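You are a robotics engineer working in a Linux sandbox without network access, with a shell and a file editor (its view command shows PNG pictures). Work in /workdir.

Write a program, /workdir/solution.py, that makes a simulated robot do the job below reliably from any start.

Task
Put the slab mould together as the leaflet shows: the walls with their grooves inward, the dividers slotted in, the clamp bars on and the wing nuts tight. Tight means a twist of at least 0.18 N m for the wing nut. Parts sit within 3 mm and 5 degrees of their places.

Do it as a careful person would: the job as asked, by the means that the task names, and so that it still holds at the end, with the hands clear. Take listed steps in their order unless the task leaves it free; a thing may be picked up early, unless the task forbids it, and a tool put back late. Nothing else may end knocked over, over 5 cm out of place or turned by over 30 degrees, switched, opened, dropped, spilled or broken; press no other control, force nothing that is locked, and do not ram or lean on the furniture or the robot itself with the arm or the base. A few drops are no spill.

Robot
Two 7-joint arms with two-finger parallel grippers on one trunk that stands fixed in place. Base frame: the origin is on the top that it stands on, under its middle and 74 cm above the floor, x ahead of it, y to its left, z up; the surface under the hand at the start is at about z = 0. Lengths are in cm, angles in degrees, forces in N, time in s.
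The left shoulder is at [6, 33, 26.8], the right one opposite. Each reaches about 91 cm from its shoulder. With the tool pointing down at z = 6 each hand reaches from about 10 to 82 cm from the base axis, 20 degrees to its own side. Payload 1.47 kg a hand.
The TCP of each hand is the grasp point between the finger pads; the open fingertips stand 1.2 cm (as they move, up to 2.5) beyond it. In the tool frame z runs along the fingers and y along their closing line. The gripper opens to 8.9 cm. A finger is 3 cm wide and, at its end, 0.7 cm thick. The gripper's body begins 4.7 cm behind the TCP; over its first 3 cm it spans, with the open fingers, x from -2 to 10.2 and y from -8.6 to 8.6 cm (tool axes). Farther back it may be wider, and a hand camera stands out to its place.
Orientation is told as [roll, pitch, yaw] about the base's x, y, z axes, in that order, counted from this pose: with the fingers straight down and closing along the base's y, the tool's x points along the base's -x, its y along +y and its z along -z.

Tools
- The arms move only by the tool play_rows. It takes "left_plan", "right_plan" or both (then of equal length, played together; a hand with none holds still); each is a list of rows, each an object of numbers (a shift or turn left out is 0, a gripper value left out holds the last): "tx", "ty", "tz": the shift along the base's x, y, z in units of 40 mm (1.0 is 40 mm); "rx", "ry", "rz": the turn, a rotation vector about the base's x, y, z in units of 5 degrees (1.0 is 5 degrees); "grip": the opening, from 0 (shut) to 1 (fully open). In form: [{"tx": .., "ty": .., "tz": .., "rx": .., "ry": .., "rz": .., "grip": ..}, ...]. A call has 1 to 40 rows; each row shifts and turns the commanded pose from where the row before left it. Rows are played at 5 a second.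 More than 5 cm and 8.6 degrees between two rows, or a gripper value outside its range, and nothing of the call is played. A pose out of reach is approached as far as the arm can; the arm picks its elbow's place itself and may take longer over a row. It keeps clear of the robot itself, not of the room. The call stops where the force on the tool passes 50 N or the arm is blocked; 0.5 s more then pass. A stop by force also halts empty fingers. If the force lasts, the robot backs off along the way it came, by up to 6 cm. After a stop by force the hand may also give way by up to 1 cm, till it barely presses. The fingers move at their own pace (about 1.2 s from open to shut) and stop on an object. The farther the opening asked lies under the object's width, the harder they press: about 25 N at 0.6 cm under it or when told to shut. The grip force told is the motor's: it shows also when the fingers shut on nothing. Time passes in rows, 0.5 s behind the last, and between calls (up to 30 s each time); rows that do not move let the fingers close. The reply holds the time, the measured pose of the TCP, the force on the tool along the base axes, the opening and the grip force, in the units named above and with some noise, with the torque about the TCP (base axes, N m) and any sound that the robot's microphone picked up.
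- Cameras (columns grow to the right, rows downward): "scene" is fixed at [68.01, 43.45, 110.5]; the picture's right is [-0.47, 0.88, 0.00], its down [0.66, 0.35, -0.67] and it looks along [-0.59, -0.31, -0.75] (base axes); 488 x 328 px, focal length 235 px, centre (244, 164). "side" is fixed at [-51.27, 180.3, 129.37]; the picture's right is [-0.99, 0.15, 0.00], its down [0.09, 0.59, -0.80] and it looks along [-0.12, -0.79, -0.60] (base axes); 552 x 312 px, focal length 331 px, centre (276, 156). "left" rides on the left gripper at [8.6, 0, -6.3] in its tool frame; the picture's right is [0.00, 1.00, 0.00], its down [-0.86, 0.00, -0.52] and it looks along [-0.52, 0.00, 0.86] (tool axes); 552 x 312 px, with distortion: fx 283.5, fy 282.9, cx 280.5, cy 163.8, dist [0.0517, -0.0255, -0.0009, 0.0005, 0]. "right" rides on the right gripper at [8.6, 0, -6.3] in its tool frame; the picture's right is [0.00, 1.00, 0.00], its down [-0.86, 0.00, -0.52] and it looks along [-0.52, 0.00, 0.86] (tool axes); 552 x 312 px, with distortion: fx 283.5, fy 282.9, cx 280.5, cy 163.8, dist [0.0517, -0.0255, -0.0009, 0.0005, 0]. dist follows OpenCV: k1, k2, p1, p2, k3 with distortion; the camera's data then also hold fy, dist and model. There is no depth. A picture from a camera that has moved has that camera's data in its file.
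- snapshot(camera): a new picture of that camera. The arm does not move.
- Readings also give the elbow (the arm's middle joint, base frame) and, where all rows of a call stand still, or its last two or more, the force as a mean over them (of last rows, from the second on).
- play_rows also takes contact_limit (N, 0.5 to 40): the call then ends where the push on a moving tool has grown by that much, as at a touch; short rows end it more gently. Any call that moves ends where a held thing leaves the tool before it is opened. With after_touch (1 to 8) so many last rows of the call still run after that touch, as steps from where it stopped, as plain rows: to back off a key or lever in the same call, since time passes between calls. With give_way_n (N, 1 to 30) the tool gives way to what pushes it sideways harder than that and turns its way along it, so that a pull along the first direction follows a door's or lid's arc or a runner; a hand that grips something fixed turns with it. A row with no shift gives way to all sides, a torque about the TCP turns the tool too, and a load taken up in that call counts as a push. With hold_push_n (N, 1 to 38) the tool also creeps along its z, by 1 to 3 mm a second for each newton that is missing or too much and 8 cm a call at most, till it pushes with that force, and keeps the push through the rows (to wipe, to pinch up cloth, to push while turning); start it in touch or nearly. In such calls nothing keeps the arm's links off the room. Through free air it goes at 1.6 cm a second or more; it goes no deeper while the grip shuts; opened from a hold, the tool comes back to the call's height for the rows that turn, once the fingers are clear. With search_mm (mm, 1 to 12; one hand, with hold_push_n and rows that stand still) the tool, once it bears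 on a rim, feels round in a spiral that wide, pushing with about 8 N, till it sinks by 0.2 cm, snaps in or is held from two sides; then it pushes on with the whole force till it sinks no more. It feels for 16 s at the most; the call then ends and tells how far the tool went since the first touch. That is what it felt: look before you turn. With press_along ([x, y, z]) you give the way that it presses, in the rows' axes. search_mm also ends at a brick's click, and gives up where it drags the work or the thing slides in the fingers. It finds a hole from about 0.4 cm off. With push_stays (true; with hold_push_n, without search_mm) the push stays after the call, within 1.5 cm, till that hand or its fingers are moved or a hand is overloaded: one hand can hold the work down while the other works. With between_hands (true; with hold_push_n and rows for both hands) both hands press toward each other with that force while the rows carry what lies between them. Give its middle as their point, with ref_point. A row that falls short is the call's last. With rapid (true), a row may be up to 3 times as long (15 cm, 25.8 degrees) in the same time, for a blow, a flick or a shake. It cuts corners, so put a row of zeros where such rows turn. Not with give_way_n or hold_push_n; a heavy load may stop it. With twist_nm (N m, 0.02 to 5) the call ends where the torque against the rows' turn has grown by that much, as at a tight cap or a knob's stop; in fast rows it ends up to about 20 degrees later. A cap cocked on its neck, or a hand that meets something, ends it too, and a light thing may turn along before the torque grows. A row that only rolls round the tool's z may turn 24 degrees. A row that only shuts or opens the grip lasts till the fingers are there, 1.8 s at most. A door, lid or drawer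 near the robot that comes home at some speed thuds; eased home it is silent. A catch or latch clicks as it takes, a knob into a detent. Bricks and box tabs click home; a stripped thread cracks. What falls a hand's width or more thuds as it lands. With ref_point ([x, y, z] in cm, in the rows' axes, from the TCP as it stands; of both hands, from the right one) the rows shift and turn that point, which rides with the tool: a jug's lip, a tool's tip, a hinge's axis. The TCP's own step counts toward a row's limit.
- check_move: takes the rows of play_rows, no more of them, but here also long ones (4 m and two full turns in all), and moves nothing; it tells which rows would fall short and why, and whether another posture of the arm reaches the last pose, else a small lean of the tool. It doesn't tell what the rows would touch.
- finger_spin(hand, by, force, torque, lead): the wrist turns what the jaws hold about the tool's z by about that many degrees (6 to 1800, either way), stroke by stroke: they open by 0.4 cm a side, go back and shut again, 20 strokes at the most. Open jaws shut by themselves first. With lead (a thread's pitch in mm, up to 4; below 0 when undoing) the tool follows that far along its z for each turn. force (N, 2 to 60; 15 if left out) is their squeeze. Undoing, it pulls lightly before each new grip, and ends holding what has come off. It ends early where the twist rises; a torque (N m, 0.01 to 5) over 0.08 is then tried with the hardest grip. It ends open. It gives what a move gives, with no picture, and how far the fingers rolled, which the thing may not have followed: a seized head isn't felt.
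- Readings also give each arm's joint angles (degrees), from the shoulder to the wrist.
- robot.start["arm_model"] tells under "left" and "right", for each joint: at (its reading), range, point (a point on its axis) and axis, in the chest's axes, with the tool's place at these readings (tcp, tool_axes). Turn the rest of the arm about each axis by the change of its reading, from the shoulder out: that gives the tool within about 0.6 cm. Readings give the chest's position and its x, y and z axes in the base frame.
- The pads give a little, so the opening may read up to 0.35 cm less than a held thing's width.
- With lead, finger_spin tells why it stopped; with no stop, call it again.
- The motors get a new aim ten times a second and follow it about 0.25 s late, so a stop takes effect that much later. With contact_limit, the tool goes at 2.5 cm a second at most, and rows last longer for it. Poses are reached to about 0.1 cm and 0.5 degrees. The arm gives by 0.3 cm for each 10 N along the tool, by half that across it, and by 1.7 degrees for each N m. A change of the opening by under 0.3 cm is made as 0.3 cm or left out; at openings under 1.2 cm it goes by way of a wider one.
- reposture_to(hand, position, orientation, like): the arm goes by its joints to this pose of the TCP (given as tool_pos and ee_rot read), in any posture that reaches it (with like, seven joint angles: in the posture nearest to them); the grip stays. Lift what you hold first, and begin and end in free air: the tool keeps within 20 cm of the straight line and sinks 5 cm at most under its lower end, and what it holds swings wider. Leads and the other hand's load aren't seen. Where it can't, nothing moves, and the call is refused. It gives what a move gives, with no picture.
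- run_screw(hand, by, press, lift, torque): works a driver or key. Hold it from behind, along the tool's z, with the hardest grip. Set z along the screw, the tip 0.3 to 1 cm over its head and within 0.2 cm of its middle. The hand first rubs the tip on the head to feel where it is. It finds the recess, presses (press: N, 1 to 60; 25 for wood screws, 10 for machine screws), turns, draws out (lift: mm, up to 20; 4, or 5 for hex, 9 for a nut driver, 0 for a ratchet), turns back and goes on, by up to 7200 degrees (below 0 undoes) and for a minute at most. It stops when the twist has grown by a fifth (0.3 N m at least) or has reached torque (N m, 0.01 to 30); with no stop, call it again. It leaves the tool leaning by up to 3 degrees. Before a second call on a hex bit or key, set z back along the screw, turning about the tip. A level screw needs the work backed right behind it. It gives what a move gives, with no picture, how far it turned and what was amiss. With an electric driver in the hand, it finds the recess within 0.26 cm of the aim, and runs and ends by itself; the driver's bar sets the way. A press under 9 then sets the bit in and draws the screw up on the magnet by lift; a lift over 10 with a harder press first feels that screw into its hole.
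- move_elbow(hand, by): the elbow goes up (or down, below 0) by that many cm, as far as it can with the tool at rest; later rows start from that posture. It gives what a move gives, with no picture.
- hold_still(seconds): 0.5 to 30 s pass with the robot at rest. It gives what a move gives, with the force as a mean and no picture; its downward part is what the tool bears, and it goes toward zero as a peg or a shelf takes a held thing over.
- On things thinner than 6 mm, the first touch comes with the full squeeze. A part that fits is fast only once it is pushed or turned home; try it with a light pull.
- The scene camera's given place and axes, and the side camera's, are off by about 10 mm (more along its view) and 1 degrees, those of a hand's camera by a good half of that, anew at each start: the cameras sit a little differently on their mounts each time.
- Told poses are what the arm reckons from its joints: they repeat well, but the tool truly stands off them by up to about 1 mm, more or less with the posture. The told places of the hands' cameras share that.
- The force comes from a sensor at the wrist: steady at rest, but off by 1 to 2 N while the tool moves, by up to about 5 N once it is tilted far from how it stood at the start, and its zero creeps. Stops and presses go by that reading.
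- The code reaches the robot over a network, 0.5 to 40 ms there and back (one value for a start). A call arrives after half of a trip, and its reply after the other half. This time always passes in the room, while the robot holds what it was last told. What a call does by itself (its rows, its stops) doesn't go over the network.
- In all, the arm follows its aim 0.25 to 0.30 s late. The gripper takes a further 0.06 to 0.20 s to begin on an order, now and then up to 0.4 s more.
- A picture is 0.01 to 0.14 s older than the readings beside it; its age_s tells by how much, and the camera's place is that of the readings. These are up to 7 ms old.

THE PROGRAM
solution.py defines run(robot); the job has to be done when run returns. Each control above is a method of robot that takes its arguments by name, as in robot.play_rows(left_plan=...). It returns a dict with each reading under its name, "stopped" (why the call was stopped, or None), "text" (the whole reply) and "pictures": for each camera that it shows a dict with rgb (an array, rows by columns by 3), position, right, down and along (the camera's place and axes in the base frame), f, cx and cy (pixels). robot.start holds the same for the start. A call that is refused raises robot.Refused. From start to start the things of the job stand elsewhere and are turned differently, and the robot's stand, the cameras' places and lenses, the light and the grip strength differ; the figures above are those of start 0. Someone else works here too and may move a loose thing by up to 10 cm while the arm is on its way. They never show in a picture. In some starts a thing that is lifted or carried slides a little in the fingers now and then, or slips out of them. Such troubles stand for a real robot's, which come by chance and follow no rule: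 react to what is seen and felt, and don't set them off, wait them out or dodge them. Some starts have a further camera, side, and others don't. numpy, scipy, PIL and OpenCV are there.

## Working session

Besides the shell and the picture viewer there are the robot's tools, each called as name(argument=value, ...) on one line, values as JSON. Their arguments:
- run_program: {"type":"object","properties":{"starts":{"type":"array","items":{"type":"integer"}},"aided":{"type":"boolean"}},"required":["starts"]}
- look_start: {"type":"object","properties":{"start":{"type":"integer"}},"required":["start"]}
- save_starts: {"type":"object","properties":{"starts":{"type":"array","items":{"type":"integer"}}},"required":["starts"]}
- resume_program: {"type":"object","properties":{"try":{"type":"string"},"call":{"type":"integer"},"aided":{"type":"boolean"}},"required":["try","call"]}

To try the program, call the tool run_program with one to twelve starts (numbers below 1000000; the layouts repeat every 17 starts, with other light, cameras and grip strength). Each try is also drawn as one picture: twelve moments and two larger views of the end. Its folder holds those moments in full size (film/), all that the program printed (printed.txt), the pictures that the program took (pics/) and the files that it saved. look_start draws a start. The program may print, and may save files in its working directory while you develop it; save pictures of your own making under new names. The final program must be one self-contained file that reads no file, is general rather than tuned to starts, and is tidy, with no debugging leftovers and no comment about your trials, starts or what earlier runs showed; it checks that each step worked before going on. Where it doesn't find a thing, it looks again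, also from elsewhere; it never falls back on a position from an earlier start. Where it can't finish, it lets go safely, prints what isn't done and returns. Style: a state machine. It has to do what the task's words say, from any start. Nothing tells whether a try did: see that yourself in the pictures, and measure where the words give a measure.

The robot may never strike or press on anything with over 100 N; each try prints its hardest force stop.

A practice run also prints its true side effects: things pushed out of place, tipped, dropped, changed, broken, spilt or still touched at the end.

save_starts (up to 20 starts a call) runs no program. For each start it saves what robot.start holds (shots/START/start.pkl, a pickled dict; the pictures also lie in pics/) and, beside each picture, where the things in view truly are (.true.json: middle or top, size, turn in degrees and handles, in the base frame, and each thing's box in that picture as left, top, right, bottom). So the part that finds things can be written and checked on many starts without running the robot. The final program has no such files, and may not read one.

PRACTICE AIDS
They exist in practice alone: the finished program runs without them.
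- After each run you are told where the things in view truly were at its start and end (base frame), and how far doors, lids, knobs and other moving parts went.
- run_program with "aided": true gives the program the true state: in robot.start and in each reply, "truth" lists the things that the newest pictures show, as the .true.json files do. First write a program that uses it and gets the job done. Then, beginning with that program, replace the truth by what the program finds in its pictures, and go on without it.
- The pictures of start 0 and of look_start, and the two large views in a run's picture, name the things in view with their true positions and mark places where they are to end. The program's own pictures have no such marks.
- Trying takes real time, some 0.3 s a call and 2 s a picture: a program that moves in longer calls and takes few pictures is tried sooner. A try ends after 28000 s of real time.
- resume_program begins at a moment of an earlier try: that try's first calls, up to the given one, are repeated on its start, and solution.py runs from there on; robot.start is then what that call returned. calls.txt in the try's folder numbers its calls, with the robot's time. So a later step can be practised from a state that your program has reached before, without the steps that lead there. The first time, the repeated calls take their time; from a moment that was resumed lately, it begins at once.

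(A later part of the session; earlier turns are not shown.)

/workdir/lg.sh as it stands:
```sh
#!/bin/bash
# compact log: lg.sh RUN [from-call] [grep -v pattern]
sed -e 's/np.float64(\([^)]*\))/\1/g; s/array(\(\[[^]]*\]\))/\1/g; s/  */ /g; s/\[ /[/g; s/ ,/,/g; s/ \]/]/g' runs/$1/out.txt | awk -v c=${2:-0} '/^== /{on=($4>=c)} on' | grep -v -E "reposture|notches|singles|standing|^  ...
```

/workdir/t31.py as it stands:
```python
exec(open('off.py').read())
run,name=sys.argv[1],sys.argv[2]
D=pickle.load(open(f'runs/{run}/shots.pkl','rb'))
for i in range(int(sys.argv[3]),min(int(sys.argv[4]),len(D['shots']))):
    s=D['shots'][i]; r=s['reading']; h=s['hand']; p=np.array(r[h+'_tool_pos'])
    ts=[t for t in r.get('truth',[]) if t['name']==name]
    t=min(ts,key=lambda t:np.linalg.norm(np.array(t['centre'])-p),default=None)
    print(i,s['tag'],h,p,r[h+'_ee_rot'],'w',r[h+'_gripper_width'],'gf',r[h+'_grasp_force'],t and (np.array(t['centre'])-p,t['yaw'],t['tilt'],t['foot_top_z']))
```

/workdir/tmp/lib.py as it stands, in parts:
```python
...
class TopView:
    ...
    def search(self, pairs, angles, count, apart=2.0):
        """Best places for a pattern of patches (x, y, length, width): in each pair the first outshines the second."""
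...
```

```bash
cd /workdir && W=200 ./lg.sh 029_start48 | awk '/plan two-slot/{on=1} on' | grep -v "way " | head -64
```

```text
 plan two-slot divider [34.712 -9.761 2.909] [('left', [-1.5, 0., 4.188], [0., 0., -1.], 0.5, [0., 0., 2.6], 0)] [] None
== hover call 318 real 643 clock 580.3 shot 52
 refit q 0.87 0.57 [62. 28.] [0.115 0.011 -0.01 -0. 0. 0.036] [0.01 0.004 0.018 0. 0. 0.044]
 relocated [34.828 -9.754 2.899] [0.116 0.007 -0.01] [-0. 0. 0.036]
== pick_up call 322 real 650 clock 591.6 shot 53
 down False ([0.002, -0.003, -0.06], [-0.1, 0.012, -0.075])
 gripped 0.39 0.4 ([0.002, -0.013, -0.05], [-0.103, -0.088, -0.075])
== line_up call 328 real 659 clock 600.6 shot 53
 refit q 0.90 0.67 [22. 7.] [-0. -0.011 -0. 0. -0. -0.019] [0.005 0.01 0. 0. 0. 0.107]
 mould q 1.00 n 528 [-0.048 0.017 0.041 0.097 0.039 0.153] [0.005 0.003 0.004 0.041 0.03 0.021]
 rest True [0. 9. 7.] -0.052 ([-0.4, -0.5, 0.1], [0.1, -0.06, 0.01])
 refit q 0.90 0.67 [22. 7.] [-0.009 -0.003 -0. 0. 0. 0.045] [0.005 0.01 0. 0. 0. 0.112]
 mould q 0.91 n 439 [0.021 -0.004 0.041 0.001 -0.049 0.002] [0.005 0.003 0.003 0.048 0.031 0.019]
 line up ([0.016, 0.039, -0.031], [-0.1, -0.008, -0.109])
 refit q 0.82 0.62 [22. 11.] [-0.063 0.075 -0. -0. 0. 0.251] [0.005 0.01 0. 0. 0. 0.111]
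 mould q 0.91 n 439 [0.012 0.02 0.026 0.003 -0.059 0.008] [0.005 0.003 0.003 0.047 0.031 0.019]
 line up ([0.026, 0.077, -0.085], [-0., 0., -0.153])
== seat call 361 real 711 clock 643.1 shot 56
 peck [0 0 0] [-0.005 0.028 4.705] 0.05
 at -0.45 [-0.004 0.037 3.945]
 pressed [0. 0.] 0.9 [[0.131, 0.391, 0.8], [-0.058, -0.096, 0.01]]
 pressed [0.09 0.] 0.84 [[-0.199, 0.016, 0.9], [0.011, -0.111, 0.02]]
 pressed [-0.09 0.] 0.85 [[0.339, 0.475, 1.7], [-0.069, -0.235, 0.02]]
 pressed [0.17 0.] 0.86 [[-0.858, 0.569, 0.1], [-0.076, -0.074, 0.01]]
 pressed [-0.17 0.] 0.78 [[3.006, -0.037, 1.6], [-0.055, -0.317, 0.]]
 pressed [0. 0.09] 0.87 [[-0.467, 0.438, 0.3], [-0.068, -0.105, 0.02]]
 pressed [0. -0.09] 0.77 [[-0.144, 0.714, 0.3], [-0.07, -0.125, 0.01]]
 peck [0. 0.06 0.] [-0.009 0.077 4.683] 0.05
 at -0.44 [0.024 0.105 3.963]
 pressed [0. 0.] 0.73 [[-0.658, 0.554, 0.1], [-0.102, -0.152, 0.01]]
 pressed [0.09 0.] 0.72 [[-0.559, 0.546, 0.5], [-0.082, -0.154, 0.02]]
 pressed [-0.09 0.] 0.7 [[-0.184, 0.215, 0.6], [-0.018, -0.099, 0.04]]
 pressed [0.17 0.] 0.63 [[-0.16, 0.514, 0.1], [-0.059, 0.015, 0.03]]
 pressed [-0.17 0.] 0.67 [[1.627, 0.273, 0.9], [-0.019, -0.239, 0.02]]
 pressed [0. 0.09] 0.6 [[-0.176, 0.315, 0.9], [-0.004, -0.18, 0.03]]
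 pressed [0. -0.09] 0.63 [[0.163, 0.79, 0.2], [-0.106, -0.072, 0.02]]
 peck [0. -0.06 0.] [0. -0.036 4.655] -0.05
 at -0.46 [0.038 -0.059 3.935]
 pressed [0. 0.] 0.54 [[-0.359, 0.53, 0.8], [-0.079, -0.114, 0.02]]
 pressed [0.09 0.] 0.46 [[-0.842, 0.769, 1.9], [-0.067, -0.215, 0.01]]
 pressed [-0.09 0.] 0.57 [[-0.052, 0.606, -0.2], [-0.081, -0.014, 0.02]]
 pressed [0.17 0.] 0.42 [[-1.165, 0.493, 2.3], [-0.111, -0.262, 0.]]
 pressed [-0.17 0.] 0.44 [[-0.483, 0.239, 0.4], [-0.005, -0.06, 0.]]
 pressed [0. 0.09] 0.43 [[-0.252, 0.622, 0.4], [-0.073, -0.034, 0.01]]
 pressed [0. -0.09] 0.43 [[-0.244, 0.721, 0.2], [-0.082, -0.024, -0.01]]
 peck [0.07 0. 0.] [0.054 -0.013 4.703] -0.05
 at -0.42 [0.076 0.005 3.983]
 pressed [0. 0.] 0.45 [[0.147, 0.59, 1.], [-0.049, -0.107, 0.02]]
 pressed [0.09 0.] 0.44 [[-0.268, 0.422, 0.2], [-0.065, -0.055, 0.02]]
 pressed [-0.09 0.] 0.41 [[-0.244, 0.721, 0.3], [-0.107, -0.082, 0.01]]
 pressed [0.17 0.] 0.4 [[-0.359, 0.53, 0.], [-0.134, -0.04, -0.01]]
 pressed [-0.17 0.] 0.4 [[-0.152, 0.614, -0.3], [-0.102, -0.022, 0.02]]
 pressed [0. 0.09] 0.39 [[-0.076, 0.307, -0.5], [-0.041, -0.017, 0.01]]
 pressed [0. -0.09] 0.41 [[-0.336, 0.829, 0.], [-0.122, -0.02, 0.03]]
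 peck [-0.07 0. 0.] [-0.065 -0.025 4.703] -0.05
 at -0.41 [-0.066 -0.035 3.993]
 pressed [0. 0.] 0.41 [[-0.275, 0.323, -0.1], [-0.051, -0.016, 0.02]]
 pressed [0.09 0.] 0.39 [[-0.981, 0.278, 1.], [-0.051, -0.016, 0.02]]
 pressed [-0.09 0.] 0.44 [[0.047, 0.598, 0.2], [-0.057, -0.086, 0.01]]
 pressed [0.17 0.] 0.39 [[-0.037, 0.805, 0.2], [-0.111, -0.011, 0.02]]
 pressed [-0.17 0.] 0.39 [[3.767, 0.705, 1.3], [-0.117, 0.039, 0.02]]
 pressed [0. 0.09] 0.39 [[-0.06, 0.506, 0.4], [-0.081, -0.014, 0.01]]
 pressed [0. -0.09] 0.41 [[-0.076, 0.307, 0.7], [-0.012, -0.019, -0.01]]
 peck [0. 0. 0.4] [0.01 -0.009 4.726] 0.35
```

```bash
cd /workdir && W=200 ./lg.sh 029_start48 361 | grep -v "way " | awk '/TROUBLE/{on=1} on' | head -32; python t31.py 029_start48 "two-slot divider" 52 62 | cut -c1-200;  W=200 ./lg.sh 029_start48 361 | awk '/TROUBLE/{exit} 1' | grep -E "peck|at |pressed \[0. 0.\]" | tail -22
```

```text
 TROUBLE the two-slot divider did not go in
== regroup call 644 real 1297 clock 1037.7 shot 56
== line_up call 646 real 1302 clock 1042.1 shot 56
 refit q 0.76 0.46 [22. 11.] [-0.034 -0.021 -0. -0. -0. -0.195] [0.006 0.011 0. 0. 0. 0.114]
 mould q 0.99 n 530 [0.015 -0.043 0.051 0.012 -0.077 -0.143] [0.005 0.003 0.004 0.041 0.028 0.022]
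 rest True [0. 9. 7.] 0.35 ([0.2, -1.1, 0.7], [0.15, 0.02, 0.])
 refit q 0.82 0.46 [22. 11.] [-0.071 -0.05 -0. -0. -0. -0.124] [0.005 0.01 0. 0. 0. 0.106]
 mould q 0.94 n 448 [0.029 -0.007 0.036 -0.02 -0.103 -0.049] [0.005 0.003 0.003 0.042 0.03 0.019]
 line up ([-0.037, 0.095, -0.025], [0.107, -0.092, 0.161])
 refit q 0.82 0.46 [22. 11.] [-0.008 0.007 0. -0. -0. -0.004] [0.005 0.01 0. 0. 0. 0.107]
 mould q 0.97 n 444 [0.002 0.007 -0. -0.023 -0.091 -0.005] [0.005 0.002 0.003 0.042 0.031 0.019]
 line up ([0.023, -0.003, 0.029], [0., 0., 0.061])
== seat call 679 real 1345 clock 1080.4 shot 59
 peck [0 0 0] [-0.017 0.003 4.771] -0.06
 at -0.5 [-0.016 0.013 3.901]
 pressed [0. 0.] 0.05 [[-0.913, -0.13, 0.1], [0.003, -0.091, 0.01]]
== let_go call 683 real 1360 clock 1092.8 shot 59
 press two-slot divider [5.253 0.004 6.875] -0.025 [0.1 -1.9 2.]
== check_part call 689 real 1367 clock 1102.0 shot 59
 mould q 0.98 n 545 [-0.004 -0.009 0.033 0.075 -0.139 0.073] [0.004 0.003 0.003 0.035 0.023 0.022]
 long wall [-0.032 0.044 -0.] 1.15
 long wall [-0.096 -0.042 -0.] 72.04
 short wall [0.033 -0.013 -0.] -0.03
 short wall [-0.022 -0.055 -0.] -0.02
 two-slot divider [-0.048 -0.012 -0.] 0.03
== choose call 692 real 1370 clock 1105.7 shot 60
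 plan one-slot divider [34.627 -13.448 2.921] [('left', [-2.4, 0., 4.188], [0., 0., -1.], 0.4, [-2.87, 0., 2.6], 0)] [] None
== hover call 692 real 1372 clock 1105.7 shot 60
 refit q 1.00 0.90 [67. 8.] [-0.059 0.009 -0.019 0. 0. -0.035] [0.012 0.004 0.026 0. 0. 0.047]
 relocated [34.568 -13.437 2.901] [-0.058 0.011 -0.019] [0. 0. -0.035]
== pick_up call 696 real 1377 clock 1114.5 shot 61
 down False ([-0.029, -0.107, 0.042], [0.198, -0.064, -0.208])
52 hover left [33.27 -9.83 11.95] [0.4, 0.1, -2.0] w 1.88 gf 0.0 (array([ 1.53,  0.03, -8.95]), 178.0, 0, [0.8, 5.2])
53 line_up left [32.23  5.76 16.13] [-0.1, -0.1, 94.2] w 0.39 gf 26.1 (array([-0.03,  1.44, -1.93]), -86.0, 0, [12.0, 16.4])
54 line_up left [32.19  5.69 11.68] [0.0, 0.1, 94.6] w 0.39 gf 26.4 (array([-0.09,  1.41, -1.98]), -85.0, 0, [7.5, 11.9])
55 line_up left [32.23  5.73 11.72] [0.0, 0.2, 94.4] w 0.39 gf 25.6 (array([-0.13,  1.47, -2.52]), -86.0, 3, [6.6, 11.9])
56 line_up left [32.29  5.85 16.03] [0.0, 0.2, 94.2] w 0.39 gf 25.6 (array([-0.09,  1.45, -2.33]), -86.0, 0, [11.5, 15.9])
57 line_up left [32.27  5.87 12.03] [0.1, 0.2, 94.3] w 0.39 gf 26.1 (array([-0.07,  1.43, -2.33]), -86.0, 0, [7.5, 11.9])
58 line_up left [32.21  5.98 11.94] [0.0, 0.1, 94.4] w 0.39 gf 25.6 (array([-0.11,  1.42, -2.34]), -86.0, 0, [7.4, 11.8])
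59 check_part left [32.26  5.8  13.68] [0.3, 0.1, 94.4] w 8.85 gf 0.1 (array([-0.16,  1.6 , -8.88]), -86.0, 0, [2.6, 7.0])
60 hover left [ 32.21 -13.38  11.84] [0.3, 0.1, -1.9] w 1.93 gf 0.0 (array([-0.11, 20.78, -7.04]), -86.0, 0, [2.6, 7.0])
61 line_up left [34.69  4.58 16.  ] [-0.1, 0.3, -175.6] w 0.39 gf 26.0 (array([ -2.59,   2.82, -11.2 ]), -86.0, 0, [2.6, 7.0])
 peck [0.07 0. 0.] [0.054 -0.013 4.703] -0.05
 at -0.42 [0.076 0.005 3.983]
 pressed [0. 0.] 0.45 [[0.147, 0.59, 1.], [-0.049, -0.107, 0.02]]
 peck [-0.07 0. 0.] [-0.065 -0.025 4.703] -0.05
 at -0.41 [-0.066 -0.035 3.993]
 pressed [0. 0.] 0.41 [[-0.275, 0.323, -0.1], [-0.051, -0.016, 0.02]]
 peck [0. 0. 0.4] [0.01 -0.009 4.726] 0.35
 at -0.42 [0.043 0.018 3.976]
 pressed [0. 0.] 0.41 [[-0.889, 0.171, 0.6], [-0.026, -0.078, 0.]]
 peck [0. 0. -0.4] [0.016 0.023 4.695] -0.45
 at -0.45 [0.057 0.03 3.945]
 pressed [0. 0.] 0.38 [[-0.981, 0.278, 0.8], [-0.039, -0.107, 0.02]]
 peck [0.06 0.1 0.] [0.04 0.092 4.695] -0.05
 at -0.08 [0.059 0.08 4.315]
 peck [-0.06 -0.1 0.] [-0.054 -0.081 4.745] -0.05
 at 0.03 [-0.074 -0.08 4.425]
 peck [-0.12 0.05 0.] [-0.125 0.025 4.725] -0.05
 at -0.51 [-0.102 0.032 3.893]
 pressed [0. 0.] 0.39 [[-0.897, 0.071, 0.3], [-0.01, -0.13, 0.01]]
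 peck [0.12 -0.05 0.] [0.114 -0.025 4.743] -0.05
 at -0.56 [0.073 -0.032 3.843]
 pressed [0. 0.] 0.38 [[-0.714, -0.144, 0.4], [0.038, -0.033, 0.01]]
```

```bash
cd /workdir && W=200 ./lg.sh 029_start50 | awk '/plan short wall/{n++} n>=2' | grep -v -E "way |peck|mould q" | awk '/^ at /{printf "%s ",$2; next} {print}' | cut -c1-250 | head -70; python t31.py 029_start50 "short wall" 46 70 | cut -c1-200
```

```text
 plan short wall [35.95 0.034 3.399] [('right', [1.5, -0., 4.825], [0., 0., -1.], 0.9, [-9., 0., 2.], 0)] [] None
== hover call 253 real 553 clock 498.4 shot 47
 refit q 1.00 0.98 [139. 46.] [0.044 -0.008 -0.07 0. -0. 0.107] [0.005 0.003 0.01 0. 0. 0.03]
 relocated [35.906 0.043 3.329] [-0.044 0.008 -0.07] [-0. 0. 0.107]
== pick_up call 264 real 574 clock 531.5 shot 48
 down False ([-0.062, 0.033, -0.051], [0.081, 0.108, 0.139])
 gripped 1.18 1.2 ([-0.062, 0.033, -0.041], [0.081, 0.108, 0.139])
== line_up call 270 real 581 clock 540.5 shot 48
 refit q 0.75 0.95 [42. 18.] [-0.129 0.022 -0. 0. 0. -0.015] [0.002 0.008 0. 0. 0. 0.088]
 rest True [-11.75 0. 2.8] 0.192 ([-0.5, -0.3, 0.6], [0.06, -0.02, -0.01])
 refit q 0.73 0.95 [42. 18.] [-0.097 -0.015 -0. -0. 0. 0.171] [0.002 0.01 0. 0. 0. 0.107]
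 line up ([0.094, -0.011, -0.075], [0.1, -0.004, -0.282])
 refit q 0.67 0.95 [40. 18.] [-0.084 -0.042 -0. -0. 0. 0.241] [0.002 0.011 0. 0. 0. 0.117]
 line up ([0.073, 0.029, 0.041], [0.104, 0.095, -0.28])
== seat call 291 real 617 clock 577.4 shot 51
-0.0 -0.04 -0.03 -0.03 -0.05 -0.01 -0.02 -0.06 -0.04 -0.05 -0.03  TROUBLE the short wall did not go in
== regroup call 387 real 717 clock 691.8 shot 51
== line_up call 389 real 720 clock 695.9 shot 51
 refit q 0.50 0.95 [40. 18.] [-0.031 0.069 -0. 0. 0. -0.358] [0.002 0.02 0. 0. 0. 0.191]
 rest True [-11.75 0. 2.8] 0.944 ([3.8, 0., -0.8], [0.03, -0.43, -0.03])
 refit q 0.62 0.95 [46. 20.] [-0.197 0.102 -0. -0. -0. -0.037] [0.003 0.005 0. 0. 0. 0.068]
 line up ([0.162, -0.134, 0.017], [0.11, 0.096, -0.077])
 refit q 0.59 0.95 [43. 20.] [-0.034 -0.01 -0. -0. -0. -0.024] [0.003 0.006 0. 0. 0. 0.072]
 line up ([0.001, -0.016, -0.022], [-0.095, 0.005, -0.011])
== seat call 417 real 757 clock 732.3 shot 54
-0.48  pressed [0. 0.] 3.94 [[-1.078, -0.545, -0.6], [0.057, -0.178, -0.02]]
 pressed [0.09 0.] 3.88 [[-0.791, -0.233, 0.4], [0.032, -0.279, 0.]]
 pressed [-0.09 0.] 3.87 [[-0.891, -0.237, -0.5], [-0.022, -0.191, -0.01]]
 pressed [0.17 0.] 3.86 [[-1.399, -0.058, 0.8], [-0.005, -0.351, 0.01]]
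 pressed [-0.17 0.] 3.83 [[-0.983, -0.441, -0.5], [0.038, -0.199, -0.01]]
 pressed [0. 0.09] 3.79 [[-0.766, -0.832, 0.6], [0.113, -0.316, 0.]]
 pressed [0. -0.09] 3.8 [[-1.274, -0.653, -1.1], [0.089, -0.216, 0.]]
-0.42  pressed [0. 0.] 3.77 [[-1.074, -0.645, -0.2], [0.02, -0.229, -0.01]]
 pressed [0.09 0.] 3.78 [[-0.766, -0.832, 0.2], [0.07, -0.247, -0.03]]
 pressed [-0.09 0.] 3.71 [[-0.995, -0.141, -0.2], [0.058, -0.198, 0.02]]
 pressed [0.17 0.] 3.76 [[-1.095, -0.145, -0.9], [0.018, -0.199, 0.]]
 pressed [-0.17 0.] 3.64 [[-0.562, -0.924, 0.3], [0.089, -0.216, -0.02]]
 pressed [0. 0.09] 3.61 [[-0.783, -0.433, -0.1], [0.058, -0.198, 0.01]]
 pressed [0. -0.09] 3.69 [[-0.874, -0.637, -0.5], [0.047, -0.178, -0.01]]
-0.52  pressed [0. 0.] 3.57 [[-1.174, -0.649, -0.9], [0.079, -0.207, 0.]]
 pressed [0.09 0.] 3.49 [[-0.974, -0.641, -1.6], [0.077, -0.167, 0.]]
 pressed [-0.09 0.] 3.38 [[-1.074, -0.645, -0.2], [0.071, -0.257, 0.]]
 pressed [0.17 0.] 3.43 [[-0.783, -0.433, -0.7], [0.049, -0.208, 0.01]]
 pressed [-0.17 0.] 3.31 [[-0.783, -0.433, -1.1], [0.057, -0.168, 0.]]
 pressed [0. 0.09] 3.33 [[-1.058, -1.045, -0.6], [0.099, -0.206, -0.02]]
 pressed [0. -0.09] 3.26 [[-1.066, -0.845, -1.4], [0.118, -0.185, 0.01]]
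-0.47  pressed [0. 0.] 3.34 [[-1.278, -0.553, -1.4], [0.069, -0.207, 0.]]
 pressed [0.09 0.] 3.24 [[-0.858, -1.036, 0.2], [0.094, -0.326, -0.02]]
 pressed [-0.09 0.] 3.23 [[-1.49, -0.262, 0.1], [0.052, -0.298, 0.02]]
 pressed [0.17 0.] 3.24 [[-0.87, -0.737, -0.5], [0.097, -0.166, -0.01]]
 pressed [-0.17 0.] 3.08 [[-0.774, -0.633, -0.1], [0.052, -0.278, -0.01]]
 pressed [0. 0.09] 3.17 [[-1.362, -0.957, -0.4], [0.071, -0.257, -0.01]]
 pressed [0. -0.09] 3.11 [[-1.561, -0.965, -0.6], [0.121, -0.265, 0.]]
-0.47  pressed [0. 0.] 3.06 [[-1.149, -1.249, 0.], [0.12, -0.235, -0.02]]
 pressed [0.09 0.] 3.02 [[-1.174, -0.649, -1.8], [0.088, -0.187, 0.01]]
 pressed [-0.09 0.] 2.99 [[-1.49, -0.262, -0.5], [0.081, -0.267, 0.04]]
 pressed [0.17 0.] 3.05 [[-0.675, -0.628, -0.9], [0.086, -0.147, 0.01]]
 pressed [-0.17 0.] 2.88 [[-1.515, 0.338, 0.2], [0.024, -0.339, 0.04]]
 pressed [0. 0.09] 2.88 [[-1.266, -0.853, -0.8], [0.111, -0.256, 0.01]]
 pressed [0. -0.09] 2.89 [[-1.607, 0.134, -1.2], [0.031, -0.269, 0.03]]
-0.44  pressed [0. 0.] 2.89 [[-0.962, -0.941, -1.2], [0.127, -0.175, 0.]]
 pressed [0.09 0.] 2.87 [[-1.57, -0.766, -1.4], [0.111, -0.266, 0.01]]
 pressed [-0.09 0.] 2.73 [[-1.349, -1.257, -0.7], [0.061, -0.268, -0.03]]
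 pressed [0.17 0.] 2.78 [[-1.699, -0.07, -0.4], [0.074, -0.327, 0.04]]
 pressed [-0.17 0.] 2.64 [[-1.486, -0.362, -0.6], [0.031, -0.269, 0.]]
 pressed [0. 0.09] 2.66 [[-1.532, -1.665, -0.5], [0.03, -0.229, 0.02]]
 pressed [0. -0.09] 2.62 [[-1.087, -0.345, -1.], [0.049, -0.208, 0.02]]
-0.4  pressed [0. 0.] 2.66 [[-1.674, -0.67, -0.4], [0.101, -0.266, 0.]]
 pressed [0.09 0.] 2.61 [[-1.187, -0.349, -1.2], [0.108, -0.186, 0.03]]
 pressed [-0.09 0.] 2.5 [[-1.291, -0.254, -1.3], [0.098, -0.196, 0.04]]
46 check_part left [ 35.32 -23.31  13.77] [0.1, -0.2, 177.7] w 8.88 gf 0.0 (array([-1.52,  0.11, -9.27]), 178.0, 0, [2.0, 7.0])
47 hover right [34.4   0.01 12.66] [0.0, -0.4, -0.1] w 2.77 gf 0.2 (array([ 1.5 , -0.01, -9.36]), 180.0, 0, [0.8, 5.8])
48 line_up right [ 34.38 -41.37  16.81] [-0.1, 0.0, 177.6] w 1.18 gf 27.0 (array([-1.48,  0.07, -2.61]), -2.0, 2, [11.4, 16.9])
49 line_up right [ 34.59 -41.24  12.65] [0.1, -0.2, 177.8] w 1.18 gf 26.8 (array([-1.49,  0.04, -3.15]), -2.0, 4, [6.4, 12.6])
50 line_up right [ 34.7  -41.24  12.53] [0.1, -0.1, 177.6] w 1.18 gf 26.8 (array([-1.4 ,  0.04, -3.53]), -2.0, 7, [5.6, 12.5])
51 line_up right [ 34.75 -41.2   16.94] [0.0, -0.3, 177.3] w 1.18 gf 26.6 (array([-1.35,  0.  , -3.54]), -3.0, 7, [10.0, 16.9])
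52 line_up right [ 34.71 -41.18  13.58] [0.1, 0.6, 177.3] w 1.18 gf 27.0 (array([-1.41,  0.08, -3.48]), -3.0, 6, [6.7, 13.6])
53 line_up right [ 34.9  -41.32  13.63] [-0.1, 0.5, 177.3] w 1.18 gf 26.8 (array([-1.4 ,  0.12, -3.43]), -3.0, 6, [6.7, 13.6])
54 line_up right [ 34.91 -41.38  17.95] [0.1, 0.4, 177.5] w 1.18 gf 27.0 (array([-1.11, -0.02, -3.45]), -2.0, 18, [9.4, 19.5])
55 line_up right [ 34.94 -41.32  17.92] [-0.3, 0.5, 176.9] w 1.18 gf 27.0 (array([-1.34,  0.02, -3.42]), -3.0, 7, [11.0, 18.1])
56 line_up right [ 34.92 -41.37  12.91] [0.0, 0.5, 176.5] w 1.18 gf 26.9 (array([-1.32,  0.07, -3.61]), -4.0, 6, [6.0, 12.7])
57 line_up right [ 34.92 -41.31  12.87] [0.0, 0.6, 177.0] w 1.18 gf 26.8 (array([-1.32,  0.11, -3.57]), -3.0, 6, [5.9, 12.6])
58 line_up right [ 34.92 -41.24  17.21] [-0.1, 0.6, 176.9] w 1.18 gf 27.0 (array([-1.32,  0.04, -3.61]), -3.0, 6, [10.2, 17.1])
59 line_up right [ 34.89 -41.3   13.2 ] [-0.1, 0.5, 176.9] w 1.18 gf 27.1 (array([-1.39,  0.1 , -3.5 ]), -3.0, 3, [6.7, 12.7])
60 line_up right [ 34.89 -41.27  13.15] [-0.1, 0.3, 176.9] w 1.18 gf 26.7 (array([-1.39,  0.07, -3.45]), -3.0, 3, [6.7, 12.7])
61 line_up right [ 34.94 -41.28  17.54] [-0.2, 0.1, 177.0] w 1.18 gf 27.3 (array([-1.44,  0.08, -3.44]), -3.0, 4, [11.0, 17.1])
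62 line_up right [ 34.88 -41.29  13.2 ] [-0.1, 0.1, 176.9] w 1.18 gf 26.9 (array([-1.38,  0.09, -3.5 ]), -3.0, 3, [6.7, 12.7])
63 line_up right [ 34.92 -41.29  13.11] [0.1, 0.0, 176.9] w 1.18 gf 27.2 (array([-1.42,  0.09, -3.51]), -3.0, 3, [6.7, 12.6])
```

```bash
cd /workdir && cat > t44.py <<'E'
import glob,re,collections
rest=collections.defaultdict(list); seqs=collections.defaultdict(list)
for r in sorted(glob.glob('runs/02[89]_start*')):
    kind=None; seq=None
    for l in open(r+'/out.txt'):
        w=l.split()
        if not w: continue
        if w[0]=='plan': kind=w[1]
        if w[0]=='rest' and '029' in r:
            m=re.search(r'\] (-?[\d.]+) ',l); rest[kind].append(float(m.group(1)))
        if w[0]=='rest' and '028' in r and kind=='wing':
            m=re.search(r'(-?\d+\.\d+) \(',l)
            if m: rest[kind+'28'].append(float(m.group(1)))
        if l.startswith('== '):
            if seq is not None: seqs[kind].append(seq+('' if w[1] in('let_go','run_down') else '!')); seq=None
            if w[1]=='seat': seq=''
        if seq is not None:
            if w[0]=='peck': seq+='.'
            if w[0]=='pressed': seq+='p'
for k,v in rest.items(): print(k,sorted(round(x,2) for x in v))
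for k,v in seqs.items(): print(k,collections.Counter(s if len(s)<50 else s[:46]+'~'+s[-1] for s in v).most_common())
E
python t44.py
```

```text
wing28 [-0.13, -0.08, -0.02, 0.01, 0.01, 0.03, 0.03, 0.04, 0.05, 0.07, 0.1, 0.13, 0.14, 0.16, 0.17, 0.19, 0.27, 0.28, 0.33, 0.54]
long [-0.1, -0.09, -0.08, -0.05, -0.05, -0.04, -0.03, -0.03, -0.03, -0.02, -0.02, -0.01, -0.01, 0.01, 0.01, 0.02, 0.02, 0.05, 0.05, 0.06, 0.07, 0.46, 0.66]
short [-0.79, -0.73, -0.34, -0.14, -0.11, -0.08, -0.07, -0.05, -0.04, -0.04, -0.03, -0.02, -0.02, -0.01, -0.01, -0.01, -0.01, -0.01, -0.0, -0.0, 0.0, 0.01, 0.01, 0.01, 0.03, 0.03, 0.15, 0.19, 0.25, 0.46, 0.94]
two-slot [-0.22, -0.2, -0.08, -0.06, -0.06, -0.06, -0.06, -0.05, 0.01, 0.35]
one-slot [-0.14, -0.09, -0.08, -0.07, -0.07, -0.05, -0.05, -0.05, -0.04, -0.04, 0.0, 0.01, 0.02, 0.12, 0.14]
clamp [0.02, 0.03, 0.04]
wing [-0.26, -0.02]
long [('.p', 44), ('..p', 1), ('.pp', 1), ('.....p', 1)]
short [('.p', 35), ('...............!', 7), ('...........!', 2), ('.ppppppp...ppppppp...p', 1), ('...........ppppppp.ppppppp.ppppppp.ppppppp.ppp~!', 1), ('.ppppppp..ppppppp.p', 1), ('.ppppppp.ppppppp.ppppppp.ppppppp.ppppppp.ppppp~!', 1)]
two-slot [('.p', 12), ('...p', 1), ('..p', 1), ('.ppppppp.pppp', 1), ('.ppppppp.ppppppp.ppppppp.ppppppp.ppppppp.ppppp~!', 1)]
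one-slot [('.p', 24), ('..p', 1), ('..........ppppppp.!', 1), ('.ppppppp..ppppppp..ppppppp', 1), ('.ppppppp..ppppppp.ppppppp', 1)]
clamp [('...........!', 12), ('.p', 9), ('.....p', 3), ('..........p', 2)]
wing [('.p', 10), ('....p', 2), ('...p', 2), ('.....p', 2), ('.......p', 1), ('................p', 1), ('..p', 1), ('.............p', 1), ('......p', 1)]
```

```bash
cd /workdir && cat > t45.py <<'E'
import glob,re,sys
for r in sorted(glob.glob(sys.argv[1])):
    kind=None; seq=None; last=''
    for l in open(r+'/out.txt'):
        w=l.split()
        if not w: continue
        if w[0]=='plan': kind=w[1]
        if w[0]=='rest':
            m=re.search(r'\] (-?[\d.]+) ',l); last=m.group(1) if m else '?'
        if l.startswith('== '):
            if seq is not None:
                if seq.count('p')>2 or w[1] not in('let_go','run_down'): print(r[5:],call,kind,'rest',last,seq[:170],'->',w[1])
                seq=None
            if w[1]=='seat': seq=''; call=w[3]
        if seq is not None:
            if w[0]=='at' and w[1] not in('left','right'): seq+=' |'+w[1]
            if w[0]=='pressed':
                m=re.search(r'\] (-?[\d.]+) ',l); seq+=' p'+(m.group(1)[:4] if m and (seq[-1]!='p' and 'p' not in seq.split('|')[-1]) else '')
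                seq=seq.replace(' p p',' pp').replace('p p','pp')
E
python t45.py 'runs/02[89]_start*' | grep -v -E "029_start(50|43)|028_start33" | cut -c1-240
```

```text
028_start28 323 short rest ?  |-0.4 p0.38 pppppp |-0.15 |-0.12 |-0.48 p0.21 pppppp |-0.26 |-0.06 |-0.46 p0.14 -> let_go
028_start28 644 clamp rest ?  |-0.05 |-0.05 |-0.06 |-0.05 |-0.06 |-0.04 |-0.07 |0.02 |-0.06 |-0.13 |-0.05 -> regroup
028_start28 755 clamp rest ?  |-0.0 |-0.01 |-0.02 |-0.01 |-0.02 |-0.02 |-0.02 |-0.03 |-0.04 |-0.08 |-0.03 -> regroup
028_start28 858 clamp rest ?  |-0.03 |-0.02 |-0.01 |-0.04 |-0.04 |-0.06 |-0.05 |-0.02 |-0.03 |-0.1 |-0.04 -> regroup
029_start39 466 one-slot rest -0.092  |-0.47 p2.58 pppppp |-0.24 |-0.41 p0.77 pppppp |-0.46 p0.42 pppppp -> let_go
029_start46 357 short rest 0.147  |-0.47 p0.34 pppppp |-0.13 |-0.43 p0.17 pppppp |-0.44 p0.13 -> let_go
029_start46 785 two-slot rest -0.059  |-0.48 p0.25 pppppp |-0.46 p0.17 ppp -> let_go
029_start48 361 two-slot rest -0.052  |-0.45 p0.9 pppppp |-0.44 p0.73 pppppp |-0.46 p0.54 pppppp |-0.42 p0.45 pppppp |-0.41 p0.41 pppppp |-0.42 p0.41 pppppp |-0.45 p0.38 pppppp |-0.08 |0.03 |-0.51 p0.39 pppp -> regroup
```

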